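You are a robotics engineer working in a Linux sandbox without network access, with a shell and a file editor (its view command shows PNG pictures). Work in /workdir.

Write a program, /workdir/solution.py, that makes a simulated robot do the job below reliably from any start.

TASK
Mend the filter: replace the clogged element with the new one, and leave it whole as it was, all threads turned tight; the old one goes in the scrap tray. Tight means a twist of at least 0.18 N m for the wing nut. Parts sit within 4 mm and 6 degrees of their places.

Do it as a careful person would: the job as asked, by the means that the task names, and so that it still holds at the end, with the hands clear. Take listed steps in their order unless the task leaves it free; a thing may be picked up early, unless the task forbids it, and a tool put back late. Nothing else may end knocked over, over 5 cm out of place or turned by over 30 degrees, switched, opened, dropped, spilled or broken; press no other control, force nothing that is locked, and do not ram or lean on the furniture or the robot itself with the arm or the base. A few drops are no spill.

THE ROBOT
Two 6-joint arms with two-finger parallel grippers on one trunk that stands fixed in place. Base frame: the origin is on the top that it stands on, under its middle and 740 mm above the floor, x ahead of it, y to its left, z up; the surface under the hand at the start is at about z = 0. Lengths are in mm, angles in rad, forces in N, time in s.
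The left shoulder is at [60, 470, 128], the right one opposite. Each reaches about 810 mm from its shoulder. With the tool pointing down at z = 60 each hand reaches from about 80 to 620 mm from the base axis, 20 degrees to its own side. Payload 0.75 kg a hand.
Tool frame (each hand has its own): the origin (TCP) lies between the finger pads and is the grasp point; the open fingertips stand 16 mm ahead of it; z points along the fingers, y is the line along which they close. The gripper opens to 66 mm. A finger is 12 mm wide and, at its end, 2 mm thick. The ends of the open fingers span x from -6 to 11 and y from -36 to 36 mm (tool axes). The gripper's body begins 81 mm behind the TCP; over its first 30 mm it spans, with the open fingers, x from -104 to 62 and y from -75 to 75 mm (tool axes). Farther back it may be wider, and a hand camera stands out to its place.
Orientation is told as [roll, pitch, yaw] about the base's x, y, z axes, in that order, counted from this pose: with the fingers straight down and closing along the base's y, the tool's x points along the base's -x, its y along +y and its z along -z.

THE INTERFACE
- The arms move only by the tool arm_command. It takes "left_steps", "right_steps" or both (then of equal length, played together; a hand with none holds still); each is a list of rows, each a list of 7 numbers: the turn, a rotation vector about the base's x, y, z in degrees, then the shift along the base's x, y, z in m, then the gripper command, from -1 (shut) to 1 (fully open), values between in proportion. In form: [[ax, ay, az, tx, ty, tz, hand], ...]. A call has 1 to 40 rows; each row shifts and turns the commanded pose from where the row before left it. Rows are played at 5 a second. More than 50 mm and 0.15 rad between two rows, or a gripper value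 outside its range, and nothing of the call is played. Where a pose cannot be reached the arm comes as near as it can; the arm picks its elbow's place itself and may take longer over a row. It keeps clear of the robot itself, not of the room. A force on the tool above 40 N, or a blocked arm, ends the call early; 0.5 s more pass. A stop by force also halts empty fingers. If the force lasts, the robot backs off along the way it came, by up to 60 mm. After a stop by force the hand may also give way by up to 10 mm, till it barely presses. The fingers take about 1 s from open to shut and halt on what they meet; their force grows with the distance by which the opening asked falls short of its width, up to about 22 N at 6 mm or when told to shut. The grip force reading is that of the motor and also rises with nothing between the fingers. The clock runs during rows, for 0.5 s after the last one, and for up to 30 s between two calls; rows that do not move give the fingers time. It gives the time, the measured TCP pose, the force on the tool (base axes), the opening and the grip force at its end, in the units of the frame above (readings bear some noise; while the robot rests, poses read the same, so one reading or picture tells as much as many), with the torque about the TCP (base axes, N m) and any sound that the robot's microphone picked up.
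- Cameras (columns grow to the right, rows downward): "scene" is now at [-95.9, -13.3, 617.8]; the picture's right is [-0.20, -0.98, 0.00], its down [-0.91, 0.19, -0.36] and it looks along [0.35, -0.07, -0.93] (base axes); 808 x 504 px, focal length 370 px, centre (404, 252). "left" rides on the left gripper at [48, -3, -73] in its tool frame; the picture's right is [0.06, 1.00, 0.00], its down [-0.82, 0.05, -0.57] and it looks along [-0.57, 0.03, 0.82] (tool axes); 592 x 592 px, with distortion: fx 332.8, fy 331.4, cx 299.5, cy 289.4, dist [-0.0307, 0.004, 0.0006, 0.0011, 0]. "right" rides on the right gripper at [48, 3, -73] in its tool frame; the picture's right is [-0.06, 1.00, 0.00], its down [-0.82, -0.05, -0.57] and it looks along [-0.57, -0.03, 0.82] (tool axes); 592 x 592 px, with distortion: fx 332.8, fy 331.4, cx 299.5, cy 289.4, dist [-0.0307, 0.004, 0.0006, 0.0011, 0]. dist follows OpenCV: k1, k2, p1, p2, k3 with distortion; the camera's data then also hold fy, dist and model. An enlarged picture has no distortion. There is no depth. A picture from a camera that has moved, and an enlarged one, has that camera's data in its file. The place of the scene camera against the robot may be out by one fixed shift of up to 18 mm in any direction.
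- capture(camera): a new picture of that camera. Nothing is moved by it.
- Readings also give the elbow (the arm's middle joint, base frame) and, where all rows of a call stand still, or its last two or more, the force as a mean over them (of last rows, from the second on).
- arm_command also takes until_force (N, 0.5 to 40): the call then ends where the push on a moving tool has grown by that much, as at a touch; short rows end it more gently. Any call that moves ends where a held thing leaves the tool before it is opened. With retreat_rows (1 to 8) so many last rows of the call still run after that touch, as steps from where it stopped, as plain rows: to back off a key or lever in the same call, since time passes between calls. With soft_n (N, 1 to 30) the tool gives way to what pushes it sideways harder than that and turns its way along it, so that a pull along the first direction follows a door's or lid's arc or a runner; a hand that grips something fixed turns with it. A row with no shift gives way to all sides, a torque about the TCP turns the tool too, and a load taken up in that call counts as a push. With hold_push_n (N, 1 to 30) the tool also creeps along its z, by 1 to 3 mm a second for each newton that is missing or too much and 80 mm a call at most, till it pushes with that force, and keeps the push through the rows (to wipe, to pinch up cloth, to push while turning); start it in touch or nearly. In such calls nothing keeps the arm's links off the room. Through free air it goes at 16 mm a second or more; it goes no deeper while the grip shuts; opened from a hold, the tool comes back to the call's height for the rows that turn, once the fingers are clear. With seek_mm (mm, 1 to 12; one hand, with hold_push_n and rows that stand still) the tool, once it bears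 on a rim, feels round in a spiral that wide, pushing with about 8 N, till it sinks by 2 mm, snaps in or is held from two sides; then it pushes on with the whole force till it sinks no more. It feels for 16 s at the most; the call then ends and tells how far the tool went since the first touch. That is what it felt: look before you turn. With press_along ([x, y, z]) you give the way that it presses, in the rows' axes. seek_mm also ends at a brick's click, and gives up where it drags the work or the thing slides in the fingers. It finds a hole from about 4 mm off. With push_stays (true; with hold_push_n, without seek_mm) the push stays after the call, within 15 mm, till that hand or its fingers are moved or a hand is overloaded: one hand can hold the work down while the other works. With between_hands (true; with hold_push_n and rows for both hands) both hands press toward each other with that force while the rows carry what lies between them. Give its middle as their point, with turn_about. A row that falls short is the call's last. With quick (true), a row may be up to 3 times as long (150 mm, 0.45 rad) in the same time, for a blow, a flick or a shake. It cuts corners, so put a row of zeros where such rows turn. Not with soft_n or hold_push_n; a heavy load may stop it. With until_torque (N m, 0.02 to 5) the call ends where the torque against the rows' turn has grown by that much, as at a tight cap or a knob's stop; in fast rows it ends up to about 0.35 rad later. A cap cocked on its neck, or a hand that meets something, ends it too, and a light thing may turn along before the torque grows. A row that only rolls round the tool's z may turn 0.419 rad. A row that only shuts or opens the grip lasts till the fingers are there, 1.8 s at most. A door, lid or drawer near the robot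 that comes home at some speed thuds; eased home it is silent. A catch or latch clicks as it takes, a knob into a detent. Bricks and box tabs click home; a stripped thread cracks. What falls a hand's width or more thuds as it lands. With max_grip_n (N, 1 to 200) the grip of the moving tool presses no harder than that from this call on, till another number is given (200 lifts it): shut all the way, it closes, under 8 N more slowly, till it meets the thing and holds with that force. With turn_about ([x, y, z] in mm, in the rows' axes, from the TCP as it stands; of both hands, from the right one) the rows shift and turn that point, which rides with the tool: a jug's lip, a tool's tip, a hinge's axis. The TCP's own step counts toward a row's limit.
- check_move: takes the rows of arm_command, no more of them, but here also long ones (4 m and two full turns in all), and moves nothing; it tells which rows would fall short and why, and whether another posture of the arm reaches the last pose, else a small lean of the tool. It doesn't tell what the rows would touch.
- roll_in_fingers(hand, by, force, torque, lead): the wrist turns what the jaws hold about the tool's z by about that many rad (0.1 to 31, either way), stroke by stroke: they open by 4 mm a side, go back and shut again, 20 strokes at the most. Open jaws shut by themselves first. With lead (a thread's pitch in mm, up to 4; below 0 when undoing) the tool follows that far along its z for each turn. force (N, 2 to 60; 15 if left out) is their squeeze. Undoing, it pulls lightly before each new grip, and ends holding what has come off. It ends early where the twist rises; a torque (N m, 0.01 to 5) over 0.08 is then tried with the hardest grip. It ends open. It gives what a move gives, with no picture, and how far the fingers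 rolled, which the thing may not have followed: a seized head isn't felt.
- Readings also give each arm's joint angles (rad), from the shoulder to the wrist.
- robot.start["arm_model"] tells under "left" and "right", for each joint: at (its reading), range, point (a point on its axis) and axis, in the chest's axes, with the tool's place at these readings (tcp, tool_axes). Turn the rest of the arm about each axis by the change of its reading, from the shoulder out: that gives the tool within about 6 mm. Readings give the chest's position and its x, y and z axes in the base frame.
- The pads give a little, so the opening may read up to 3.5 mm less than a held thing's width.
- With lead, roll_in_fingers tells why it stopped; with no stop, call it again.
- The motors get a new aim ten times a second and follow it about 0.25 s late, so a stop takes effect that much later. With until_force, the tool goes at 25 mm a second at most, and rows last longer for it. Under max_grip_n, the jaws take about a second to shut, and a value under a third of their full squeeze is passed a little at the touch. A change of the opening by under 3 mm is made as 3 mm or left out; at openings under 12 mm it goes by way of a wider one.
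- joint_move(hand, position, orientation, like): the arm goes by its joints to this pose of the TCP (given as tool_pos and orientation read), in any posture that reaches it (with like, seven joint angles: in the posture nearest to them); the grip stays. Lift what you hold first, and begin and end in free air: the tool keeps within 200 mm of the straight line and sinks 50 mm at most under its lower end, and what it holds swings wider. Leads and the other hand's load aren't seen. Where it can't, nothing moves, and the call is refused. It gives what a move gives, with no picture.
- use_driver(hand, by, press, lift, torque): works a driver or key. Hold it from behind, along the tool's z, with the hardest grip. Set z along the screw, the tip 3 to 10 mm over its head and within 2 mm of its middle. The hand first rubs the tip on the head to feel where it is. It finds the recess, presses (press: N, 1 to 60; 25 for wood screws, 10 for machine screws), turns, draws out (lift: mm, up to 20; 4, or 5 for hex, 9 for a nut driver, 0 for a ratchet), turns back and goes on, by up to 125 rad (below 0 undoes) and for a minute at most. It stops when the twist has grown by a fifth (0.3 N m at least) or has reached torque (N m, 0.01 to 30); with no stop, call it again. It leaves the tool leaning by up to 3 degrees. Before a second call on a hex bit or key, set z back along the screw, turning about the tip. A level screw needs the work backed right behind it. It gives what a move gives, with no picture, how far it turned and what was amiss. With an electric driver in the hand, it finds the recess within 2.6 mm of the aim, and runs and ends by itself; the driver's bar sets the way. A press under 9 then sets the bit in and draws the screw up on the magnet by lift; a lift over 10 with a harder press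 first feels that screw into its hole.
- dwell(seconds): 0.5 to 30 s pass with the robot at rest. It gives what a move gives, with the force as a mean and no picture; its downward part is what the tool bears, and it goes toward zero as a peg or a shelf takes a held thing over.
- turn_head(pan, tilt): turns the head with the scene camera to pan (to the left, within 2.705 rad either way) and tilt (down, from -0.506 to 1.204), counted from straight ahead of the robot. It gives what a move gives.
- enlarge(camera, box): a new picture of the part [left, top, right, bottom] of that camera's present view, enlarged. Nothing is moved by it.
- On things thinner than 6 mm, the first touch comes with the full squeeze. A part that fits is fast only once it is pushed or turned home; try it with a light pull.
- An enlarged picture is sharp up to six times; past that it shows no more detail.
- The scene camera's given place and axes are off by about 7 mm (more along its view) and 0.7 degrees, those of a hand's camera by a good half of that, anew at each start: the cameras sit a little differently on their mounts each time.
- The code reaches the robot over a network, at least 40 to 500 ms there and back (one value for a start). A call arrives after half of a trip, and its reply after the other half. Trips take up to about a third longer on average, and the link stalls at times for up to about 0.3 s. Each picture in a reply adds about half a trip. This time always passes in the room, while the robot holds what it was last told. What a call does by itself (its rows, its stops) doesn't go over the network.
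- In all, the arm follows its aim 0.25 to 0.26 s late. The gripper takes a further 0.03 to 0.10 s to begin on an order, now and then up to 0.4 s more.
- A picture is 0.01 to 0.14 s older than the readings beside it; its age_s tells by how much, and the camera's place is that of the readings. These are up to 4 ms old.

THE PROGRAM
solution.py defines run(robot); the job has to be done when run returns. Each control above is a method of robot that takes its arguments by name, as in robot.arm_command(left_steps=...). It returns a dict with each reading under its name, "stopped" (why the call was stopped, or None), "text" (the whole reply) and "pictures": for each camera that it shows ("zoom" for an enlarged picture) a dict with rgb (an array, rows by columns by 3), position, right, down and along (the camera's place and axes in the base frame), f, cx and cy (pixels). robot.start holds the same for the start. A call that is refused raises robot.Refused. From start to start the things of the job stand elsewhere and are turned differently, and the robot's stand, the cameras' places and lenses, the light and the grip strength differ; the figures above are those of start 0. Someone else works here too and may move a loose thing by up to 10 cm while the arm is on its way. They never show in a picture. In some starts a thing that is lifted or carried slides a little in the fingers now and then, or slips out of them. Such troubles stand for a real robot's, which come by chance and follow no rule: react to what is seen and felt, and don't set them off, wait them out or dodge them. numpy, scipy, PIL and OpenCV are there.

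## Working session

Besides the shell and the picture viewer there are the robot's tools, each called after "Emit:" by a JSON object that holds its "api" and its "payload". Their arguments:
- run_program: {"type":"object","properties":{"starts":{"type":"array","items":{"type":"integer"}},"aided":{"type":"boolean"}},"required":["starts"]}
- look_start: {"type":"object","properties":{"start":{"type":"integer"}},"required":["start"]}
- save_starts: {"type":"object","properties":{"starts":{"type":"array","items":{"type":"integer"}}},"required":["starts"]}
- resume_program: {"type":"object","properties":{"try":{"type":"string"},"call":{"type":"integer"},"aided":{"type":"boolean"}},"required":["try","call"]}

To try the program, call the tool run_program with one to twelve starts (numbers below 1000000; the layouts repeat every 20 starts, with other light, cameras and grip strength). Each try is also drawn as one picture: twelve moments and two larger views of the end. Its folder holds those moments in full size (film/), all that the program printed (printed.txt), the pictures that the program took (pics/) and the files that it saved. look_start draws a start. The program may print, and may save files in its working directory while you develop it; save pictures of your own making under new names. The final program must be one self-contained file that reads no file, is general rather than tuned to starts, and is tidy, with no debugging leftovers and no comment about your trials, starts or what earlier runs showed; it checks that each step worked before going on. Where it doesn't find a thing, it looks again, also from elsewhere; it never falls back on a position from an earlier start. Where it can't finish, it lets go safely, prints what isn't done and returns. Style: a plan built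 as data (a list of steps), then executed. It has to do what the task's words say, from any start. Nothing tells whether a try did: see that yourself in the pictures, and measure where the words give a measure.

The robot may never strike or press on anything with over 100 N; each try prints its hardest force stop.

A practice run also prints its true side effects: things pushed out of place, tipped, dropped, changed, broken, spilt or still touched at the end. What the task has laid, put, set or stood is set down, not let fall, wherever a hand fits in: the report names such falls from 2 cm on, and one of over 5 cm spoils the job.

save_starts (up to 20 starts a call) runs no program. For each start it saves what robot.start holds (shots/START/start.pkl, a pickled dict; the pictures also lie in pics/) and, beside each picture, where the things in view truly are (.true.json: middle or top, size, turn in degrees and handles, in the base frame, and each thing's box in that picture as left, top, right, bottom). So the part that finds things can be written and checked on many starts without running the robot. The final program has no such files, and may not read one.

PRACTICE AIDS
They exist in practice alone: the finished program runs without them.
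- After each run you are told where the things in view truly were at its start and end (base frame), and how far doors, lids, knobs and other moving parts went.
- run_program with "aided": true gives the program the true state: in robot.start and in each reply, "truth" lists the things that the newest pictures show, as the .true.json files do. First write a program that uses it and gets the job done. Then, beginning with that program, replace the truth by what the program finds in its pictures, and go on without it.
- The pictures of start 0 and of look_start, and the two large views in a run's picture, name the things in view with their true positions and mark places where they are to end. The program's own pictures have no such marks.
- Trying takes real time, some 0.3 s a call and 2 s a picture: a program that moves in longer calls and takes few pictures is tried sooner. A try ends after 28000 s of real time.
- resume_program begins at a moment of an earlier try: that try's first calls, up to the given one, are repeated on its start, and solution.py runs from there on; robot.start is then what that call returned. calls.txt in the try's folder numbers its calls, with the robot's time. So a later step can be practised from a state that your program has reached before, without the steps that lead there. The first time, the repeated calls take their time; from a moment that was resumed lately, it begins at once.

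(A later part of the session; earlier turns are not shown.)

```bash
cd /workdir && cat src/70_job.py
```

```text
# ---------------------------------------------------------------- the job

HEAD_POSES = ((0.0, 1.0), (-0.55, 1.1), (0.55, 1.1), (-1.5, 1.05), (1.5, 1.05))
FIXTURE_YAWS = np.radians(np.arange(-90, 90, 15))
THREAD_LENGTH = 8.0
TIGHT = 0.18
FIRM = 2 * TIGHT
MOST_STROKES = 30


class Job:
    def __init__(self, robot):
        self.link = Link(robot)
        self.hands = [Hand(self.link, side) for side in ("right", "left")]
        self.bench = Bench(self.link, self.hands)

    # -------- getting about

    def cross(self, hand, goal):
        """Takes a hand up, over whatever stands between, and down to a pose."""
        hand.resting = False
        stopped = hand.through(self.bench.crossing(hand, goal))
        self.feel_grip(hand)
        if stopped and np.linalg.norm(hand.pose.p - goal.p) > 25:
            raise Trouble("the hand met something on its way")
        hand.make_command_known()

    def rest(self, hand):
        if not hand.resting:
            pose = tool_pose(hand.shoulder * [1, 0.92, 0] + [150, 0, 350] + hand.offset, hand.inwards * np.pi / 4)
            if self.bench.filter is None:
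                hand.jump(hand.posture(pose)[0])
            else:
                self.cross(hand, pose)
            hand.resting = True

    def travel(self, hand, goal):
        for other in self.hands:
            if other is not hand:
                self.rest(other)
        self.cross(hand, goal)

    def let_go(self, hand, opening=FULL_OPENING):
        """Opens the fingers and draws them back, clear of what they held."""
        hand.set_opening(opening)
        hand.held = None
        hand.go(hand.pose.shifted(hand.pose.z * -38), step=10, free=False)
        hand.make_command_known()
        if opening < FULL_OPENING:
            hand.set_opening(FULL_OPENING)

    # -------- looking

    def head_cameras(self):
        """Yields the head's camera from one head pose after another, with the hands out of its sight."""
        self.stand_clear()
        for pan, tilt in HEAD_POSES:
            self.bench.turn_head(pan, tilt)
            yield self.bench.scene_view

    def all_cameras(self):
        """After the head's camera, yields that of each hand from above the filter, looking this way and that."""
        yield from self.head_cameras()
        centre = self.bench.filter.p
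        for hand in sorted(self.hands, key=lambda hand: hand.reach_to(centre)):
            place = hand.shoulder * LEVEL + unit((centre - hand.shoulder) * LEVEL) * min(hand.reach_to(centre) - 60, 420)
            for turn in (0.0, 1.3, 2.6, -1.3, -2.6):
                self.travel(hand, tool_pose(place + UP * 290, hand.bearing(centre) + turn))
                yield hand.view

    def find_fixture(self, shape, colour, yaws, **options):
        """Searches the table for something that is no part of the job's. Returns its pose, or None."""
        rests = [[standing(np.zeros(3), yaw) for yaw in yaws]]
        pose, share = best_of((found for camera in self.head_cameras()
                               for found in self.bench.search_table(camera, shape, colour, rests, **options)), GOOD_SHARE)
        return pose if share > GOOD_SHARE else None

    def find_tray(self):
        found = self.find_fixture(TRAY, "red", FIXTURE_YAWS)
        if found is None:
            raise Trouble("the scrap tray is not to be seen")
        self.bench.tray = standing(found.p * LEVEL, found.yaw)

    def find(self, part):
        """Searches for a part whose place is not known."""
        if part.place is None:
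            pose, share = best_of((found for camera in self.all_cameras()
                                   for found in self.bench.search_part(camera, part)), SURE_SHARE)
            if share < FAIR_SHARE:
                part.misses = []
                raise Trouble(f"the {part.name} is not to be seen")
            self.bench.note(part, pose)

    def pin(self, hand, doubt, part=None):
        """Corrects a hand's pose by how its camera sees the filter's base. Returns the picture."""
        bench = self.bench
        doubt = doubt if hand.knows_filter else 45
        points = np.vstack([bench.filter(all_points(BASE)), bench.filter.p + UP * (STUD_TOP + 10)])
        view = hand.look(np.vstack([points, hand.load(hand.held.envelope)]) if hand.held else points, doubt)
        bodies = bench.with_filter(part, part.pose) if part else [(bench.filter_shape(), bench.filter)]
        starts = [bench.filter] + [bench.filter.shifted(shift) for shift in lathe((24, 0), sides=6) if doubt > 30]
        found, share = locate(view, bodies + hand.bodies, 0, starts, doubt, [15, 15, 15, 4, 4, 4], UP * 70)
        if share < FAIR_SHARE:
            hand.knows_filter = False
            raise Trouble("the filter is not seen from the hand")
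        hand.correct(bench.filter @ found.inv)
        for other in self.hands:
            if not other.knows_filter:
                other.offset = hand.offset.copy()
        hand.knows_filter = True
        return view.taken_from(hand.pose @ hand.lens)

    def sight(self, hand, part, doubt):
        """Looks where a part is, which is within doubt mm of where it was."""
        bench, in_filter = self.bench, part.place == "filter"
        if in_filter:
            view = self.pin(hand, doubt, part)
            starts = [standing(part.pose.p, yaw) for yaw in part.yaws]
            found, share = locate(view, bench.with_filter(part, part.pose) + hand.bodies, 1, starts, 3,
                                  [0.7, 0.7, 4, 1, 1, 15], part.middle)
        else:
            view = hand.look(part.pose(part.envelope), doubt + 6)
            bodies, own = bench.among_others(view, part.loose_shape, part.pose)
            finds = (locate(view, bodies + hand.bodies, own, group, doubt, [15, 15, 8, 3, 3, 15], part.middle)
                     for group in [[part.pose]] + (part.rests(part.underside(part.pose)) if doubt > 10 else []))
            found, share = best_of(((pose, bench.credit(part, view, pose, share)) for pose, share in finds), SURE_SHARE)
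        if share < (0.35 if in_filter else FAIR_SHARE):
            part.misses.append(part.pose(part.middle))
            part.forget()
            raise Trouble(f"the {part.name} is not where it was")
        bench.note(part, found)
        if not in_filter:
            rise, ray = (part.grip_point(part.pose) - part.grip_point(found))[2], part.grip_point(found) - view.camera.p
            bench.note(part, found.shifted(ray / ray[2] * (rise if part.fallen else hand.trim_height(rise))))

    def feel_grip(self, hand):
        """Makes sure that the fingers still hold their part, and have not shut on air or on the stud."""
        part = hand.held
        if part and hand.opening < max(SHUT, hand.grip_width - 15):
            hand.held, part.retakes = None, 4
            part.forget()
            raise Trouble(f"the {part.name} has slipped out of the fingers")

    def check_grip(self, hand, view=None):
        self.feel_grip(hand)
        hand.see_load(view or hand.look(hand.load(hand.held.envelope), 10))

    def is_bare(self, hand, spot):
        ring = spot + lathe(*[(radius, 0) for radius in np.arange(5, hand.held.radius + 20, 6)], sides=24)
        view = hand.look(np.vstack([ring, hand.load(hand.held.envelope)]), 8)
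        self.check_grip(hand, view)
        pixels = view.project(ring)
        pixels = pixels[view.shows(pixels)]
        pixels = pixels[~covered(view, hand.bodies, 15)[tuple(pixels.astype(int).T[::-1])]]
        return len(pixels) < 10 or np.mean(shade(view.sample(pixels[None]), "green") > 0.2) > 0.9

    # -------- taking

    def approach(self, part, grip):
        """Brings the fingers down around a part, or behind it if they are to be shut."""
        if grip is None:
            self.bench.failed_grips.clear()
            part.forget()
            raise Trouble(f"the {part.name} is out of reach")
        hand, planned, point = grip.hand, part.pose, part.grip_point(part.pose)
        top = planned(all_points(part.shape))[:, 2].max() - grip.pose.p[2]
        above = (STUD_TOP - grip.pose.p[2] if part.place == "filter" else top) + (55 if hand.knows_filter else 70)
        back = grip.pose.z * LEVEL * (-1.5 if grip.pose.R[2, 0] < 0 else 0)
        self.bench.failed_grips.append(grip)
        self.travel(hand, grip.pose.shifted((UP + back) * above))
        hand.find_lens()
        stages = [(top + 26, 30, (2.0, 4.0)), (0, 10, (1.0, 1.5)), (0, 6, (1.0, 1.5))]
        for rise, doubt, near in stages if grip.opening else stages[:2]:
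            self.sight(hand, part, doubt)
            shift, alike = part.grip_point(part.pose) - point, planned.z @ part.pose.z
            turn = wrap(part.pose.yaw - planned.yaw, np.pi) if part.winged or abs(planned.z[2]) < 0.9 else 0.0
            if part.place != "filter" and (np.linalg.norm(shift) > 30 or abs(turn) > 0.5
                                           or (abs(alike) if part.two_ended else alike) < 0.85):
                raise Trouble(f"the {part.name} lies otherwise than thought")
            goal = grip.pose.turned(rot(UP * turn), point).shifted(shift + UP * rise)
            if rise == 0 and hand.opening > grip.opening + 3:
                hand.set_opening(grip.opening)
            if rise == 0 and hand.pose.p[2] > goal.p[2] + 12 and not hand.ease_to(goal, stride=9):
                raise Trouble(f"the fingers do not get down beside the {part.name}")
            hand.settle(goal, *near, step=10)
        self.bench.failed_grips.clear()
        return hand

    def pinch(self, hand, part):
        hand.set_opening(0)
        if not part.fills(hand.opening):
            raise Trouble(f"the fingers did not shut on the {part.name}")

    def lift(self, hand, part, gripped_at, last_lean):
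        rise = STUD_TOP + 12 - part.pose.p[2] if part.place == "filter" else 30
        hand.hold(part, gripped_at, last_lean)
        hand.go(gripped_at.shifted(UP * rise), step=7, free=False)
        self.check_grip(hand)

    def take(self, part, grip):
        hand = self.approach(part, grip)
        if part.fallen and part.small:
            hand.go(hand.pose.shifted(-UP * 4), step=2, free=False)
        self.pinch(hand, part)
        self.lift(hand, part, hand.pose, grip.last_lean)
        return hand

    def nudge(self, part):
        """Pushes a part out of a tight spot, and looks where it has got to."""
        start, push = self.bench.way_out(part)
        hand = self.approach(part, start)
        part.forget()
        hand.go(hand.pose.shifted(push), step=5, free=False, until_force=20)
        self.let_go(hand, 0)
        self.find(part)

    def pick_up(self, part):
        """Takes a part so that it can go to its goal; if need be, first frees it, stands it up or passes it on."""
        for _ in range(8):
            grip = self.bench.way_on(part, part.pose)
            if grip and not part.fallen:
                return self.take(part, grip)
            grip = grip or self.bench.any_grip(part)
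            if grip:
                self.set_aside(self.take(part, grip))
            else:
                self.nudge(part)
        raise Trouble(f"the {part.name} cannot be brought to its place")

    # -------- putting

    def hover_over_goal(self, hand, height):
        """Carries the held part to so many mm above its goal."""
        part = hand.held
        best = self.bench.handiest(hand, part, part.tool_poses(self.bench.goal_of(part), hand.lean, True))
        if best is None:
            raise Trouble(f"there is no room to put the {part.name} down")
        self.travel(hand, best[1].shifted(UP * height))

    def set_down(self, hand, spot):
        part, pose = hand.held, hand.laying(spot, hand.pose.yaw)
        hand.settle(pose.shifted(UP * 14), 4, 4, step=15)
        touched = any(hand.touch_down(pose.shifted(-UP * depth)) for depth in (14, 28, 42))
        self.feel_grip(hand)
        if not touched or hand.pose.p[2] > pose.p[2] + 12:
            raise Trouble(f"the {part.name} did not come down on its place")
        self.bench.note(part, hand.load)
        self.let_go(hand)
        if hand.lean in ALL_LEANS:
            self.sight(hand, part, 12)

    def set_aside(self, hand):
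        """Puts the held part on a bare spot of the table, if possible one from which it can go on."""
        for _ in range(4):
            landing = self.bench.landing(hand, onward=True) or self.bench.landing(hand, onward=False)
            if landing is None:
                break
            spot, pose = landing
            self.bench.bad_spots.append(spot)
            self.travel(hand, pose.shifted(UP * 80))
            if self.is_bare(hand, spot):
                self.set_down(hand, spot)
                self.bench.bad_spots.pop()
                return
        raise Trouble(f"there is no free place for the {hand.held.name}")

    def line_up(self, hand, height):
        """Holds the part upright on the stud's axis, with its foot at a height."""
        place = self.bench.filter.p + UP * height
        for _ in range(5):
            self.check_grip(hand, self.pin(hand, 12))
            load = hand.load
            if apart(load(UP * hand.held.hollow), place) < 0.6 and abs(load.p[2] - height) < 2.5 and load.tilt < 1.5:
                return
            hand.settle(hand.holding_at(place), 0.5, 2.0, step=8)

    def slide_on(self, hand):
        """Lowers the held part over the stud until it stands on its seat, or the nut on its thread."""
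        part = hand.held
        seat = self.bench.seat_of(part).p + UP * THREAD_LENGTH * part.winged

        def lowered():
            hand.ease_to(hand.holding_at(seat - UP * 4))
            self.feel_grip(hand)
            return hand.load.p[2] < seat[2] + 3

        def felt_into_place():
            hand.send([], still=3, hold_push_n=8, seek_mm=3, press_along=[0, 0, -1])
            down = lowered()
            self.check_grip(hand, self.pin(hand, 12))
            return down and hand.load.tilt < 10

        self.hover_over_goal(hand, STUD_TOP + 20 - part.seat)
        for _ in range(3):
            for height in sorted({STUD_TOP + 6, STUD_TOP + 6 - part.hollow}, reverse=True):
                self.line_up(hand, height)
            if lowered() or felt_into_place():
                return self.bench.note(part, standing(seat, hand.load.yaw))
            hand.go(hand.pose.shifted(UP * (STUD_TOP + 8 - hand.load.p[2])), step=7, free=False)
        raise Trouble(f"the {part.name} does not go down over the stud")

    # -------- turning the nut

    def reach_for_nut(self, nut):
        return self.approach(nut, self.bench.route(nut, nut.pose, None, [0]))

    def grip_hub(self, hand, nut, way):
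        """Rolls the open fingers to where a half turn that way begins, and shuts them between the wings."""
        middle = -way * hand.roll_sign * np.pi / 2
        for _ in range(3):
            self.sight(hand, nut, 6)
            square = wrap(nut.pose.yaw + np.pi / 2 - hand.pose.yaw, np.pi) * hand.roll_sign + hand.joints[5]
            by = (middle + wrap(square - middle + 0.15 * np.sign(middle), np.pi) - 0.15 * np.sign(middle)
                  - hand.joints[5]) * hand.roll_sign
            if abs(by) < 0.3:
                break
            hand.roll(by)
        hand.settle(tool_pose(nut.grip_point(nut.pose), hand.pose.yaw + by), 1.2, 1.5, step=6)
        self.pinch(hand, nut)
        hand.relax()

    def roll_back(self, hand, way):
        hand.set_opening(FULL_OPENING)
        hand.make_command_known()
        hand.roll(-way * np.pi)

    def twist_home(self, hand, friction):
        """Turns the gripped nut on in small steps until it is firm; tells whether it is."""
        for _ in range(24):
            if hand.twist - friction > FIRM or -hand.joints[5] * hand.roll_sign > ROLL_LIMIT - 0.03:
                break
            hand.turn_on(-0.05)
        return hand.twist - friction > FIRM

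    # -------- the steps of the plan

    def ready_cameras(self):
        for hand in self.hands:
            self.rest(hand)
            for _ in range(3):
                hand.find_lens()
                if hand.lens_share > SURE_SHARE:
                    break
                hand.roll(hand.inwards * 0.7)

    def survey(self):
        bench, cover = self.bench, self.bench.parts["cover"]
        self.stand_clear()
        bench.filter = bench.leaflet = None
        for part in bench.parts.values():
            part.forget()
        cover_on = placed(cover.shape, standing(UP * cover.seat))
        found = self.find_fixture(BASE + cover_on, "blue", FIXTURE_YAWS, marked=cover_on)
        if found is None:
            raise Trouble("the filter is not to be seen")
        bench.scene_shift = bench.scene_shift - UP * found.p[2]
        bench.filter = standing(found.p * LEVEL, found.yaw)
        for name in ("clogged element", "spring", "cover", "wing nut"):
            bench.note(bench.parts[name], bench.seat_of(bench.parts[name]))
        bench.overview = next(self.head_cameras())()
        bench.leaflet = self.find_fixture(LEAFLET, "paper", np.radians(np.arange(-40, 41, 10)), beyond=found.p[0])
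        self.find_tray()
        self.find(bench.parts["new element"])

    def unscrew(self, nut):
        """Turns the nut until it rises no more and follows a light pull, then puts it aside."""
        self.find(nut)
        if nut.place != "filter":
            return
        hand, heights = self.reach_for_nut(nut), []
        for _ in range(MOST_STROKES):
            self.grip_hub(hand, nut, 1)
            heights.append(nut.pose.p[2] - nut.seat)
            if len(heights) > 3 and heights[-1] > THREAD_LENGTH / 2 and heights[-1] - heights[-4] < 0.9:
                gripped_at = hand.pose
                if hand.ease_to(gripped_at.shifted(UP * 11)) and hand.pull < 11:
                    self.lift(hand, nut, gripped_at, 0)
                    return self.set_aside(hand)
                hand.relax()
            hand.roll(np.pi)
            self.roll_back(hand, 1)
        raise Trouble("the wing nut does not come free")

    def take_off(self, part):
        self.find(part)
        if part.place == "filter":
            self.set_aside(self.take(part, self.bench.any_grip(part)))

    def scrap(self, part):
        bench = self.bench
        self.find_tray()
        self.find(part)
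        part.retakes -= 1
        if part.place == "tray" and (part.retakes < 0 or not bench.any_grip(part)):
            return
        hand = self.pick_up(part)
        self.hover_over_goal(hand, 80)
        view = hand.look(bench.tray(all_points(TRAY)), 80)
        self.check_grip(hand, view)
        found, share = locate(view, [(TRAY, bench.tray)] + hand.bodies, 0, [bench.tray], 80, [20, 20, 8, 2, 2, 15], UP * 30)
        if share < 0.4:
            raise Trouble("the scrap tray is not where it was")
        bench.tray = standing(found.p * LEVEL, found.yaw)
        hand.settle(hand.holding_at(bench.tray.p + UP * 60), 4, 8)
        self.set_down(hand, bench.goal_of(part).p)
        if part.place != "tray":
            raise Trouble(f"the {part.name} is not in the scrap tray")

    def fit(self, part):
        self.find(part)
        if part.place != "filter":
            hand = self.pick_up(part)
            self.slide_on(hand)
            self.let_go(hand)
            self.sight(hand, part, 8)
        if not part.seated and not part.winged:
            self.take_off(part)
            raise Trouble(f"the {part.name} was not down on its seat")

    def tighten(self, nut):
        self.fit(nut)
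        hand, free_twists = self.reach_for_nut(nut), [0.15]
        for _ in range(MOST_STROKES):
            self.grip_hub(hand, nut, -1)
            if not hand.roll(-np.pi, rate=0.15, until_torque=TIGHT):
                free_twists.append(hand.twist)
            elif self.twist_home(hand, np.median(free_twists)) and abs(hand.opening - nut.width) < 6:
                break
            self.roll_back(hand, -1)
        else:
            raise Trouble("the wing nut does not get tight")
        self.let_go(hand)
        self.sight(hand, nut, 8)
        if not nut.seated:
            raise Trouble("the wing nut is stuck above its seat")

    def stand_clear(self):
        for hand in self.hands:
            self.rest(hand)

    # -------- when something has gone wrong

    def make_safe(self):
        """Puts what is held on the table, and opens the fingers."""
        for hand in self.hands:
            if hand.held:
                self.set_aside(hand)
            elif hand.opening < FULL_OPENING - 2:
                self.let_go(hand, hand.opening + 12)

    def let_go_where_it_is(self):
        """Lowers what is still held onto whatever is under it."""
        for hand in self.hands:
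            if hand.held:
                hand.touch_down(hand.pose.shifted(-UP * (hand.held.underside(hand.load)[2] + 10)))
                self.let_go(hand)
```

```bash
cd /workdir && cat src/40_arm.py src/90_main.py
```

```text
# ---------------------------------------------------------------- arms

JOINTS = [0, 1, 3, 4, 5, 6]
DEAD_BAND = np.array([5.3, 13.0, 8.0, 1.0, 1.0, 6.0]) / 1000
SAG = np.array([0.0, -17.0, -10.0, 0.0, -1.0, 0.0]) / 1000
FULL_OPENING = 66.0
ROLL_LIMIT = 2.95
LEAST_BEND = 0.42


class Trouble(Exception):
    """Something did not work, and may be tried again."""


class Link:
    """The robot, with the newest of all its readings."""

    def __init__(self, robot):
        self.robot, self.state = robot, dict(robot.start)

    def call(self, control, **arguments):
        try:
            reply = getattr(self.robot, control)(**arguments)
        except self.robot.Refused as refusal:
            raise Trouble(f"{control} was refused: {refusal}") from refusal
        self.state.update(reply)
        return reply

    def picture(self, camera, box=None):
        if box is None:
            return self.call("capture", camera=camera)["pictures"][camera]
        return self.call("enlarge", camera=camera, box=box)["pictures"]["zoom"]


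class Arm:
    """One arm. Its joints sag and trail their command by a dead band, which every move makes up for."""

    def __init__(self, link, side):
        self.link, self.side = link, side
        model, chest = link.state["arm_model"][side], np.array(link.state["chest position"])
        self.zero = np.array(model["at"])[JOINTS]
        self.limits = np.array(model["range"])[JOINTS]
        self.limits[2, 0] = 0.15
        self.pivots = np.array(model["point"])[JOINTS] + chest
        self.axes = np.array([unit(axis) for axis in np.array(model["axis"])[JOINTS]])
        self.tool_zero = Pose(rot(rotvec(np.array(model["tool_axes"]).T)), np.array(model["tcp"]) + chest)
        self.shoulder = self.pivots[1]
        self.inwards = -np.sign(self.shoulder[1])
        self.roll_sign = np.sign(self.axes[5] @ -self.tool_zero.z)
        self.sag = SAG.copy()
        self.command, self.command_known = self.joints + self.sag, False
        self.grip = 1.0

    def reading(self, name):
        return np.array(self.link.state[f"{self.side}_{name}"], float)

    @property
    def read_pose(self):
        turn = Rotation.from_euler("xyz", self.reading("orientation")).as_matrix()
        return Pose(turn @ FINGERS_DOWN, self.reading("tool_pos"))

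    @property
    def opening(self):
        return float(self.reading("opening"))

    @property
    def twist(self):
        """The torque against a clockwise turn, with the wrist's own friction in it."""
        return float(self.reading("moment")[2])

    @property
    def pull(self):
        """The force with which the tool is held down, with the joints' friction in it."""
        return -float(self.reading("contact_force")[2])

    @property
    def joints(self):
        return self.inverse(self.read_pose, self.reading("joint angles")[JOINTS])[0]

    def bearing(self, place):
        return np.arctan2(place[1] - self.shoulder[1], place[0] - self.shoulder[0])

    def reach_to(self, place):
        return apart(place, self.shoulder)

    def forward(self, joints):
        """The tool's pose and its Jacobian."""
        chain, axes, pivots = Pose(), [], []
        for axis, pivot, turn in zip(self.axes, self.pivots, rot(self.axes * (joints - self.zero)[:, None])):
            axes.append(chain.R @ axis)
            pivots.append(chain(pivot))
            chain = chain @ Pose(turn, pivot - turn @ pivot)
        tool = chain @ self.tool_zero
        return tool, np.vstack([np.cross(axes, tool.p - np.array(pivots)).T, np.array(axes).T])

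    def inverse(self, pose, joints):
        """Joint angles near the given ones for a pose, and whether they reach it; the place goes before the turn."""
        joints, scale = np.array(joints, float), np.repeat([1.0, 60.0], 3)
        low, high = self.limits.T
        for _ in range(25):
            tool, jacobian = self.forward(joints)
            miss = np.r_[pose.p - tool.p, rotvec(pose.R @ tool.R.T)] * scale
            if np.abs(miss).max() < 0.01:
                return joints, True
            jacobian = jacobian * scale[:, None]
            for _ in range(2):
                step = np.linalg.solve(jacobian.T @ jacobian + 4 * np.eye(6), jacobian.T @ miss)
                jacobian = jacobian * ~((joints <= low) & (step < 0) | (joints >= high) & (step > 0))
            joints = np.clip(joints + step / max(1, np.abs(step).max() / 0.4), low, high)
        return joints, False

    def joints_for(self, pose, joints):
        """Joint angles near the given ones that bring the TCP to a pose's place, turned as nearly as can be."""
        joints = self.inverse(pose, joints)[0]
        if np.linalg.norm(self.forward(joints)[0].p - pose.p) > 8:
            raise Trouble("the arm does not reach so far")
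        return joints

    def posture(self, pose):
        """Joint angles with the elbow up for a pose, and whether they reach it with elbow and wrist bent."""
        seed = np.array([self.bearing(pose.p) * np.sign(self.axes[0][2]), 0.2, 1.2, 0.0, 1.7, 0.0])
        tool = self.forward(seed)[0]
        twist = Pose(tool.R.T @ swing(pose.z, tool.z) @ pose.R).yaw
        seed[5] = np.clip(-twist * self.roll_sign, -ROLL_LIMIT, ROLL_LIMIT)
        joints, reached = self.inverse(pose, seed)
        room = np.minimum(joints - self.limits[:, 0], self.limits[:, 1] - joints).min()
        return joints, reached and room > 0.06 and min(joints[2], joints[4]) > LEAST_BEND

    def send(self, commands, still=1, **options):
        """Plays one row for each joint command, and tells whether the call was stopped."""
        commands = [self.command] + list(commands)
        commands += commands[-1:] * still
        aims = [self.forward(command)[0] for command in commands]
        rows = [[float(x) for x in (*np.degrees(rotvec(b.R @ a.R.T)), *((b.p - a.p) / 1000), self.grip)]
                for a, b in zip(aims, aims[1:])]
        for first in range(0, len(rows), 40):
            reply = self.link.call("arm_command", **{self.side + "_steps": rows[first:first + 40]}, **options)
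            self.command = commands[:first + 41][-1]
            if reply["stopped"] or "out of reach" in reply["text"] or "hold_push_n" in options:
                self.command, self.command_known = self.joints + self.sag / 2, False
                if "on the row's line" in (reply["stopped"] or ""):
                    here = self.forward(self.command)[0].p
                    self.command = commands[np.argmin([np.linalg.norm(aim.p - here) for aim in aims])]
                return True
        return False

    def follow(self, path, free=True, **options):
        """Takes the joints along a path; in free air it learns how far they sag."""
        last, command, commands = self.joints, self.command, []
        way, run = np.zeros(6), np.zeros(6)
        for joints in path:
            step = np.where(np.abs(joints - last) > 0.0008, joints - last, 0.0)
            run = np.where(step * way < 0, 0.0, run) + np.abs(step)
            way = np.where(step != 0, np.sign(step), way)
            command = np.where(step != 0, joints + self.sag + DEAD_BAND * way, command)
            last = last + step
            commands.append(command)
        stopped = self.send(self.in_short_rows(commands), **options)
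        if free and not stopped:
            shortfall = np.clip(last - self.joints, -0.01, 0.01)
            self.sag = np.clip(self.sag + 0.5 * shortfall * (run > 0.002), SAG - 0.025, SAG + 0.025)
        return stopped

    def in_short_rows(self, commands):
        rows, last = [], self.command
        for command in commands:
            a, b = self.forward(last)[0], self.forward(command)[0]
            count = int(max(np.linalg.norm(b.p - a.p) / 45, np.linalg.norm(rotvec(b.R @ a.R.T)) / 0.14)) + 1
            rows += [last + (command - last) * (k + 1) / count for k in range(count)]
            last = command
        return rows

    def through(self, postures, step=30.0, **options):
        """Moves the TCP along straight lines from posture to posture."""
        path, start = [], self.joints
        for end in postures:
            a, b = self.forward(start)[0], self.forward(end)[0]
            turn = max(np.linalg.norm(rotvec(b.R @ a.R.T)), abs(end[5] - start[5]) / 2)
            count = int(np.ceil(max(np.linalg.norm(b.p - a.p) / step, turn / 0.12, 1)))
            for share in np.arange(1, count + 1) / count:
                blend = start + share * (end - start)
                path.append(self.joints_for(Pose(self.forward(blend)[0].R, a.p + share * (b.p - a.p)), blend))
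            start = end
        return self.follow(path, **options)

    def jump(self, joints):
        """Goes by the joints to a posture in free air, after which the command is known exactly."""
        aim = self.forward(joints + self.sag)[0]
        angles = Rotation.from_matrix(aim.R @ FINGERS_DOWN).as_euler("xyz")
        reply = self.link.call("joint_move", hand=self.side, position=aim.p.tolist(), orientation=angles.tolist(),
                               like=np.insert(joints, 2, 0.0).tolist())
        self.command_known = not reply["stopped"]
        self.command = (joints if self.command_known else self.joints) + self.sag

    def make_command_known(self):
        if not self.command_known:
            self.jump(self.joints)

    def relax(self):
        """Leaves each joint where it is, with its command in the middle of its dead band."""
        self.send([self.joints + self.sag], still=0)

    def roll(self, by, rate=0.4, **options):
        """Turns the last joint alone; by > 0 is counter-clockwise seen from above."""
        by, start, goal = by * self.roll_sign, self.command, self.command.copy()
        goal[5] = np.clip(self.joints[5] + by + DEAD_BAND[5] * np.sign(by), -ROLL_LIMIT - 0.05, ROLL_LIMIT + 0.05)
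        count = int(abs(goal[5] - start[5]) / rate) + 1
        return self.send([start + (goal - start) * (k + 1) / count for k in range(count)], **options)

    def turn_on(self, by):
        """Takes the last joint's command a little farther, whatever holds the joint back."""
        return self.send([self.command + np.eye(6)[5] * by * self.roll_sign], still=3)

    def set_opening(self, opening, **options):
        self.grip = 2 * min(opening, FULL_OPENING) / FULL_OPENING - 1
        self.send([], still=2, **options)


# ---------------------------------------------------------------- the plan

ATTEMPTS = 10
PLAN = [
    ("get the hands' cameras ready", Job.ready_cameras, []),
    ("look over the bench", Job.survey, []),
    ("unscrew the wing nut", Job.unscrew, ["wing nut"]),
    ("take the cover off", Job.take_off, ["cover"]),
    ("take the spring off", Job.take_off, ["spring"]),
    ("put the clogged element in the scrap tray", Job.scrap, ["clogged element"]),
    ("fit the new element", Job.fit, ["new element"]),
    ("put the spring back", Job.fit, ["spring"]),
    ("put the cover back", Job.fit, ["cover"]),
    ("put the wing nut on", Job.fit, ["wing nut"]),
    ("tighten the wing nut", Job.tighten, ["wing nut"]),
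    ("take the hands clear", Job.stand_clear, []),
]


def carry_out(job, action, names, first=Job.make_safe):
    """Tries a step until it has worked; tells whether it has."""
    for _ in range(ATTEMPTS):
        try:
            first(job)
            action(job, *(job.bench.parts[name] for name in names))
            return True
        except Trouble as trouble:
            print(f"  {trouble}")
    return False


def run(robot):
    job = Job(robot)
    for number, (title, action, names) in enumerate(PLAN):
        print(title)
        if not carry_out(job, action, names):
            print("Not done: " + "; ".join(title for title, _, _ in PLAN[number:]))
            if not carry_out(job, Job.stand_clear, []):
                carry_out(job, Job.stand_clear, [], first=Job.let_go_where_it_is)
            return
    print("Done: the filter is mended.")
```

```bash
cd /workdir && cat src/60_bench.py
```

```text
# ---------------------------------------------------------------- the parts

YAWS = np.radians(np.arange(0, 360, 15))
SMALL_LEANS = (0, 7, 14)
ALL_LEANS = (0, -7, 7, -14, 14, -21, 21, -28, 28)
WIDE_LEANS = (0, -14, 14, -28, 28, -42, 42)
NUDGE, NUDGE_RUN_UP = 60.0, 15.0
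TIP_FROM, TIP_TO = -44, 54
SHUT = 2.0
CAPSIZED = 127
SEAT_TOLERANCE = 3.5
BULGES = np.vstack([np.zeros(3), lathe((40, 0), (80, 0), (130, 0), sides=8), UP * 70, UP * 140])

Grip = namedtuple("Grip", "hand pose last_lean opening")


@dataclass(eq=False)
class Part:
    """A loose part of the filter.

    level counts the parts under it. top_grip (where it is width wide), side_grip (for when it has fallen over)
    and hollow (where its bore begins) are heights above its foot. loose_shape is how it looks on the table,
    and nearer is how much nearer to the camera it is in the fingers than its outline tells.
    misses are places where a close look did not find it; retakes is how often to try for it after a fall into the tray.
    """
    name: str
    shape: list
    colour: str
    level: int
    seat: float
    radius: float
    height: float
    top_grip: float
    width: float
    side_grip: float
    hollow: float = 0.0
    nearer: float = 0.0
    rest_tilts: tuple = (0, 90)
    two_ended: bool = False
    winged: bool = False
    coiled: bool = False
    is_scrap: bool = False
    loose_shape: list = None
    place: str = None
    pose: Pose = None
    misses: list = field(default_factory=list)
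    retakes: int = 0

    def __post_init__(self):
        self.loose_shape = self.loose_shape or self.shape

    @property
    def middle(self):
        return UP * self.height / 2

    @property
    def seated(self):
        return self.place == "filter" and abs(self.pose.p[2] - self.seat) < SEAT_TOLERANCE

    @property
    def fallen(self):
        return self.pose.tilt > 45

    @property
    def capsized(self):
        return self.pose.tilt > CAPSIZED

    @property
    def small(self):
        return self.height < 30

    @property
    def yaws(self):
        return YAWS[:12] if self.winged else YAWS[:1]

    @property
    def envelope(self):
        return lathe((self.radius, 0), (self.radius, self.height), sides=12)

    def grip_point(self, pose):
        return pose(UP * (self.top_grip if pose.tilt < 45 else self.side_grip if pose.tilt < CAPSIZED else -2))

    def forget(self):
        self.place = self.pose = None

    def showing(self, foot):
        """Its shape without what is down in the filter's bowl, with its foot at a height."""
        sunk = BOWL_RIM - foot if self.radius < BOWL_RADIUS else 0.0
        return [replace(solid, points=np.maximum(solid.points, [-np.inf, -np.inf, sunk])) for solid in self.shape]

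    def underside(self, pose):
        """The place under its middle, as low as its lowest point."""
        return np.r_[pose(self.middle)[:2], pose(all_points(self.shape))[:, 2].min()]

    def resting(self, place, yaw, tilt):
        """Its pose on a place, with its top tipped towards yaw."""
        pose = Pose(rot(UP * yaw) @ rot([0, np.radians(tilt), 0]))
        return pose.shifted(place - self.underside(pose))

    def rests(self, place):
        """Its poses on a place, in one group for each way of resting."""
        return [[self.resting(place, yaw, tilt) for yaw in (YAWS if tilt % 180 else self.yaws)] for tilt in self.rest_tilts]

    def come_to_rest(self, pose, floor):
        """The pose at rest on a floor that is nearest to a pose."""
        if self.two_ended and pose.tilt > CAPSIZED:
            pose = pose @ Pose(FINGERS_DOWN, UP * self.height)
        rest = self.resting(UP * floor, pose.yaw, min(self.rest_tilts, key=lambda tilt: abs(tilt - pose.tilt)))
        return rest.shifted((self.grip_point(pose) - self.grip_point(rest)) * LEVEL)

    def opening_for(self, pose):
        return min(FULL_OPENING, 2 * self.radius + 16) if pose.tilt > 45 else FULL_OPENING

    def fills(self, opening):
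        """Whether fingers that have shut to an opening hold it and nothing else."""
        return -4 < opening - self.width < 2.5 if not self.fallen or self.level == 0 else opening > SHUT

    def tool_poses(self, pose, lean, any_yaw=False):
        """The poses of the tool that grip it at a pose, or at that pose with any yaw."""
        point = self.grip_point(pose)
        if pose.tilt < 45:
            yaws = pose.yaw + np.radians([-90, 90]) if self.winged and not any_yaw else YAWS
            return [tool_pose(point + UP * 0.12 * abs(lean), yaw, lean) for yaw in yaws]
        if pose.tilt > CAPSIZED:
            tools = [tool_pose(point, pose.yaw + yaw, lean) for yaw in YAWS]
            return [tool.shifted(tool.R[:, 1] * side * (self.radius - 2.5)) for tool in tools for side in (-1, 1)
                    if abs(tool.R[:, 1] @ pose.z) < 0.05 and tool.z @ pose.z > 0.7]
        if lean == TIP_FROM:
            turns = (0, 180) if self.two_ended else (0,)
        else:
            turns = range(0, 360, 90 if self.small else 180)
        tools = [tool_pose(point, pose.yaw + np.radians(turn), lean) for turn in turns]
        sunk = max(0.0, self.underside(pose)[2] + TIP_ROOM - tools[0](FINGERTIPS)[:, 2].min())
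        return [tool.shifted(tool.z * sunk / tool.z[2]) for tool in tools]

    def pushing_poses(self, yaw):
        """The poses of the tool from which the tips of shut fingers run up to push it towards yaw."""
        way, points, foot = rot(UP * yaw)[:, 0], self.pose(all_points(self.shape)), self.underside(self.pose)
        tip = foot + UP * 9 - way * (((foot - points) @ way).max() + NUDGE_RUN_UP)
        tools = [tool_pose(np.zeros(3), yaw + turn, lean) for turn in YAWS[::6] for lean in WIDE_LEANS]
        tools, body = [tool.shifted(tip - tool(FINGERTIPS).mean(axis=0)) for tool in tools], Solid(points)
        return [tool for tool in tools if body.distance(tool(hand_points(0))).min() > NUDGE_RUN_UP - 9]


def job_parts():
    """From the bottom of the filter up."""
    element = dict(level=0, seat=40, radius=27.5, height=66, top_grip=62, width=55.2, side_grip=33, two_ended=True)
    return {part.name: part for part in (
        Part("clogged element", element_shape("black", "brown", "black"), "grime", is_scrap=True,
             loose_shape=element_shape("grime", "grime", "black"), **element),
        Part("new element", element_shape("yellow", "cream", "bore"), "yellow", **element),
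        Part("spring", spring_shape(), "steel", level=1, seat=106, radius=14, height=16,
             top_grip=18.5, width=27.6, side_grip=8, two_ended=True, coiled=True, loose_shape=spring_shape(1)),
        Part("cover", cover_shape(), "blue", level=2, seat=76, radius=39, height=68,
             top_grip=70, width=33.2, side_grip=64, hollow=50, rest_tilts=(0, 90, 135, 180)),
        Part("wing nut", nut_shape(), "brass", level=3, seat=144, radius=22, height=24,
             top_grip=18.5, width=17.2, side_grip=16, nearer=1.2, rest_tilts=(0, 90, 119), winged=True))}


# ---------------------------------------------------------------- the bench

class Bench:
    """What stands where, as last seen, and the ways to get at it."""

    def __init__(self, link, hands):
        self.link, self.hands, self.parts = link, hands, job_parts()
        self.filter = self.tray = self.leaflet = self.overview = None
        self.head, self.scene_shift, self.gains = None, np.zeros(3), (1.0, 1.0, 1.0)
        self.bad_spots, self.failed_grips = [], []

    # -------- what is where

    def parts_on(self, *places, without=None):
        return [part for part in self.parts.values() if part.place in places and part is not without]

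    def seat_of(self, part):
        return self.filter.shifted(UP * part.seat)

    def goal_of(self, part):
        return self.tray.shifted(UP * TRAY_FLOOR) if part.is_scrap else self.seat_of(part)

    def is_on_stud(self, place):
        return apart(place, self.filter.p) < 20

    def note(self, part, pose):
        """Takes note that a part rests at about a pose."""
        middle = pose(part.middle)
        if self.is_on_stud(middle):
            part.place, part.pose = "filter", standing(self.filter.p + UP * pose.p[2], pose.yaw)
        elif np.all(np.abs(self.tray.inv(middle)[:2]) < (66, 71)):
            part.place, part.pose = "tray", part.come_to_rest(pose, TRAY_FLOOR)
        else:
            on_plate = np.all(np.abs(self.filter.inv(middle)[:2]) < (54, 74))
            part.place, part.pose = "table", part.come_to_rest(pose, PLATE_TOP * on_plate)

    def is_open(self, point, doubt):
        """Whether a loose thing can be at about a point, as that is neither in the filter nor behind the leaflet."""
        if self.filter is not None and min(apart(point, self.filter.p) - 45, room_among(BASE, self.filter.inv(point))) < -doubt:
            return False
        return self.leaflet is None or BEHIND_LEAFLET.distance(self.leaflet.inv(point)) > -doubt

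    def credit(self, part, view, pose, share):
        """The share of a part's fit on the table, with what else speaks for and against it."""
        if part.coiled and abs(pose.z[2]) < 0.7:
            share = 0.5 * share + 0.6 * coils_shown(view, pose)
        return share * self.is_open(pose(part.middle), 3) * ramp(abs(part.underside(pose)[2] - 3), 38, 16)

    def filter_shape(self, without=None):
        """The base with what sits on it; only the base and a seated cover are sure enough to measure by."""
        solids, top = list(BASE), BOWL_RIM
        for part in self.parts_on("filter", without=without):
            weight = 0.25 * (part.name == "cover" and part.seated)
            solids += placed(part.showing(part.pose.p[2]), self.filter.inv @ part.pose, weight)
            top = part.pose.p[2] + part.height
        return solids + stud_shape(top)

    def with_filter(self, part, pose):
        """Three bodies: the filter, a part on its stud, and the stud's end."""
        return [(self.filter_shape(without=part), self.filter), (part.showing(pose.p[2]), pose),
                (stud_shape(pose.p[2] + part.height), self.filter)]

    def among_others(self, view, shape, pose):
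        """A body with those that may hide it, from far to near, and its number."""
        bodies = [(part.loose_shape, part.pose) for part in self.parts_on("table") if part.loose_shape is not shape]
        bodies.append((shape, pose))
        if self.filter is not None:
            bodies.append((self.filter_shape(), self.filter))
        bodies.sort(key=lambda body: -apart(body[1].p, view.camera.p))
        return bodies, [solids is shape for solids, _ in bodies].index(True)

    def look_alikes(self, colour):
        """The known bodies that a search for a colour could take for a part."""
        bodies = [(part.shape, part.pose) for part in self.parts_on("table", "tray")]
        if self.filter is not None:
            bodies += [(self.filter_shape()[colour != "grime":], self.filter), (MAST_FOOT, standing(self.hands[0].offset))]
        return bodies + ([(LEAFLET, self.leaflet)] if colour == "steel" and self.leaflet is not None else [])

    # -------- searching; a camera is a function that gives a view, or with a box an enlarged one

    def turn_head(self, pan, tilt):
        if self.head != (pan, tilt):
            self.link.call("turn_head", pan=pan, tilt=tilt)
            self.head = (pan, tilt)

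    def scene_view(self, box=None):
        view = View(self.link.picture("scene", box), self.gains)
        view.camera, self.gains = view.camera.shifted(self.scene_shift), view.gains
        return view

    def search_table(self, camera, shape, colour, rests, marked=None, beyond=-np.inf, credit=None):
        """Yields (pose, share) for each place where a shape may be, in one of its groups of rest poses."""
        points, wide = all_points(shape), camera()
        middle, slack = points.mean(axis=0) * UP, [20, 20, 15 if self.filter is None else 4, 0.7, 0.7, 10]
        places = likely_places(wide, marked or shape, colour, self.look_alikes(colour))
        for place in [place for place in places if place[0] > beyond and self.is_open(place + middle, 12)][:5]:
            view = camera(box_around(wide, points + place, 24, 0.2))
            bodies, own = self.among_others(view, shape, standing(place))
            finds = [locate(view, bodies, own, [rest.shifted(place) for rest in group], 35, slack, middle) for group in rests]
            pose, share = best_of((pose, credit(view, pose, share) if credit else share) for pose, share in finds)
            bodies[own] = (shape, pose)
            yield pose, share * ramp(open_share(view, bodies, own), 0.15, 0.5)

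    def search_stud(self, camera, part):
        """Looks whether a part sits on the stud. Returns its pose there and its share."""
        view = camera(box_around(camera(), self.filter(all_points(BASE + stud_shape(0))), 24, 0.2))
        bodies = self.with_filter(part, self.seat_of(part))
        base = locate(view, bodies, 0, [self.filter], 20, [8, 8, 4, 0.7, 0.7, 2], UP * 70)[0]
        starts = [standing(self.seat_of(part).p + UP * rise, yaw) for yaw in part.yaws for rise in (0, 8)[:1 + part.winged]]
        return locate(view.taken_from(self.filter @ base.inv @ view.camera), bodies, 1, starts, 3,
                      [0.7, 0.7, 3, 1, 1, 15], part.middle)

    def search_part(self, camera, part):
        if len(self.parts_on("filter")) == part.level:
            yield self.search_stud(camera, part)
        for pose, share in self.search_table(camera, part.loose_shape, part.colour, part.rests(np.zeros(3)),
                                             credit=partial(self.credit, part)):
            yield pose, share * 0.8 ** sum(apart(pose(part.middle), miss) < 30 for miss in part.misses)

    # -------- planning

    def tall_obstacles(self, hand):
        clouds = [MAST + hand.offset, ARM_FOOT + hand.shoulder * LEVEL + hand.offset]
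        return [Solid(cloud) for cloud in clouds + ([] if self.leaflet is None else [self.leaflet(LEAFLET_FRAME)])]

    def obstacles(self, hand, part, at_stud=False):
        """Envelopes of all that a hand has to keep clear of while it deals with a part."""
        clouds = [self.filter(cloud) for cloud in FILTER_ENVELOPES] + [self.tray(wall) for wall in TRAY_WALLS]
        clouds += [other.pose(other.envelope) for other in self.parts_on("table", "tray", "filter", without=part)
                   if not (at_stud and other.place == "filter")]
        return [Solid(cloud) for cloud in clouds] + self.tall_obstacles(hand)

    def crossing(self, hand, goal):
        """Postures that take a hand to a pose, over the filter and what is on the table and around what is taller."""
        shares, obstacles, ways = np.linspace(0, 1, 13)[:, None], self.tall_obstacles(hand), []
        blends = hand.joints + shares * (hand.posture(hand.as_read(goal))[0] - hand.joints)
        turns = [hand.forward(blend)[0].R for blend in blends]
        for bulge in BULGES:
            places = hand.pose.p + shares * (goal.p - hand.pose.p) + np.sin(np.pi * shares) * bulge
            points = np.array([hand.outline(Pose(turn, place)) for turn, place in zip(turns, places)])
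            lack = (np.where(apart(points, self.filter.p) < 90, STUD_TOP + 20, 90) - points[..., 2]).max(axis=1)
            rises = maximum_filter1d(lack + places[:, 2], 3).clip(places[:, 2])[:, None] * UP - places * UP
            room = room_among(obstacles, points + rises[:, None]).min(axis=1)
            ways.append((np.linalg.norm(bulge) + np.sum(np.maximum(0, 25 - room) ** 2), places + rises))
            if ways[0][0] == 0:
                break
        for _, places in sorted(ways, key=lambda way: way[0]):
            with suppress(Trouble):
                return [hand.joints_for(Pose(turn, place - hand.offset), blend)
                        for turn, place, blend in zip(turns, places, blends)] + [blends[-1]]
        raise Trouble("the arm does not reach so far")

    def handiest(self, hand, part, poses, opening=FULL_OPENING):
        """Of poses of the tool at one place, the one with most room for hand and arm: (cost, pose), or None."""
        if not poses or hand.reach_to(poses[0].p) > 580 + 4 * (180 - poses[0].tilt):
            return None
        failed = [grip.pose for grip in self.failed_grips if grip.hand is hand and apart(grip.pose.p, poses[0].p) < 30]
        if len(failed) > 2:
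            return None
        at_stud = self.is_on_stud(poses[0].p)
        lift = UP * (STUD_TOP + 14 - part.seat if at_stud else 80)
        obstacles, best = self.obstacles(hand, part, at_stud), (np.inf, None)
        for pose in poses:
            points = hand.outline(pose, loaded=False, opening=opening)
            if not at_stud:
                points = np.vstack([points, pose(block([2], np.linspace(-opening / 2, opening / 2, 13), [16]))])
            room = room_among(obstacles, points)
            cost = max(0.0, 30 - room[pose.inv(points)[:, 2] < -20].min()) ** 2 / 15
            cost += 50 * (part.place != "hand" and abs(pose.R[:, 1] @ part.pose.z) > 0.7)
            cost += 25 * sum(abs(wrap(tried.yaw - pose.yaw)) < 0.6 for tried in failed)
            if room.min() < 2 or points[:, 2].min() < 2 or cost >= best[0]:
                continue
            for goal in (pose.shifted(lift), pose):
                joints, reached = hand.posture(hand.as_read(goal))
                cost += abs(joints[5]) + 30 * max(0.0, 0.8 - joints[2]) if reached else np.inf
            if cost < best[0]:
                best = (cost, pose)
        return best if best[1] else None

    def route(self, part, start, end, leans):
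        """The handiest grip on a part at one pose that also serves at another, if one is given; or None."""
        best, opening = (np.inf, None), part.opening_for(start)
        for lean in leans:
            for hand in self.hands:
                if 2 * abs(lean) < best[0]:
                    there = self.handiest(hand, part, part.tool_poses(end, lean, True)) if end else (0.0, None)
                    here = there and self.handiest(hand, part, part.tool_poses(start, lean), opening)
                    if here and 2 * abs(lean) + here[0] + there[0] < best[0]:
                        best = (2 * abs(lean) + here[0] + there[0], Grip(hand, here[1], lean, opening))
        return best[1]

    def any_grip(self, part):
        return self.route(part, part.pose, None, ALL_LEANS + WIDE_LEANS[-2:])

    def way_out(self, part):
        """Where shut fingers begin the push that gets a part out of a tight spot best, and the push; or twice None."""
        points, best = part.pose(all_points(part.shape)), (np.inf, None, None)
        for hand in self.hands:
            obstacles = self.obstacles(hand, part)
            for yaw in YAWS:
                shifts = np.outer(np.linspace(0, NUDGE + NUDGE_RUN_UP, 5), rot(UP * yaw)[:, 0])[:, None]
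                rooms = room_among(obstacles, points + shifts).min(axis=1)
                cost = 4 * max(0.0, 70 - room_among(obstacles, part.pose(part.middle) + shifts[-1, 0]))
                if rooms.min() > min(rooms[0], 0) - 2 and cost < best[0]:
                    start = self.handiest(hand, part, [pose for pose in part.pushing_poses(yaw) if room_among(
                        obstacles, hand.outline(pose, opening=0) + shifts).min() > 2], opening=0)
                    if start and cost + start[0] < best[0]:
                        best = (cost + start[0], Grip(hand, start[1], 0, 0), shifts[-1, 0])
        return best[1:]

    def way_on(self, part, pose):
        """The grip that takes a standing part to its goal, or tips a fallen one up or a capsized one on its side."""
        if pose.tilt < 45:
            return self.route(part, pose, self.goal_of(part), ALL_LEANS if part.is_scrap else SMALL_LEANS)
        lean = TIP_FROM if pose.tilt < CAPSIZED else TIP_TO + 90 - pose.tilt
        grip = self.route(part, pose, None, [lean])
        return grip and grip._replace(last_lean=min(TIP_TO, lean + pose.tilt))

    def free_spots(self, hand):
        """Yields bare places on the table for the part that a hand holds, the handiest first."""
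        part, goal = hand.held, self.goal_of(hand.held).p
        spots = block(np.arange(-80, 520, 20), np.arange(-440, 441, 20), [0])
        room = room_among(self.obstacles(hand, part), spots + UP * 5) - part.radius
        pixels = self.overview.project(spots[:, None] + lathe((part.radius + 25, 0), (part.radius, 0), (8, 0), sides=16))
        free = np.all(self.overview.shows(pixels) & (shade(self.overview.sample(pixels), "green") > 0.3), axis=1)
        free &= (room > 35) & (hand.reach_to(spots) > 220) & (apart(spots, hand.offset) > 120)
        for place in self.bad_spots + [part.pose(part.middle)]:
            free &= apart(spots, place) > 80
        cost = apart(spots, self.filter.p) + 3 * np.maximum(0, 70 - room)
        for user in {hand, hand if hand.reach_to(goal) < 560 else min(self.hands, key=lambda other: other.reach_to(goal))}:
            cost += np.maximum(0, user.reach_to(spots) - 380) ** 2 / 100
        while free.any():
            spot = spots[free][np.argmin(cost[free])]
            free &= apart(spots, spot) > 45
            yield spot

    def landing(self, hand, onward):
        """A free spot for the held part, with a way on from it if so asked, and the tool's pose there; or None."""
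        part = hand.held
        for spot in self.free_spots(hand):
            poses = [hand.laying(spot, yaw) for yaw in YAWS]
            while (best := self.handiest(hand, part, poses)) and (best[0] < 20 or not onward):
                rest = part.come_to_rest(best[1] @ hand.in_hand, 0.0)
                if not onward or self.way_on(part, rest):
                    return spot, best[1]
                yaw_matters = part.winged or rest.tilt > 45
                poses = [pose for pose in poses if yaw_matters and abs(wrap(pose.yaw - best[1].yaw)) > 0.3]
        return None
```

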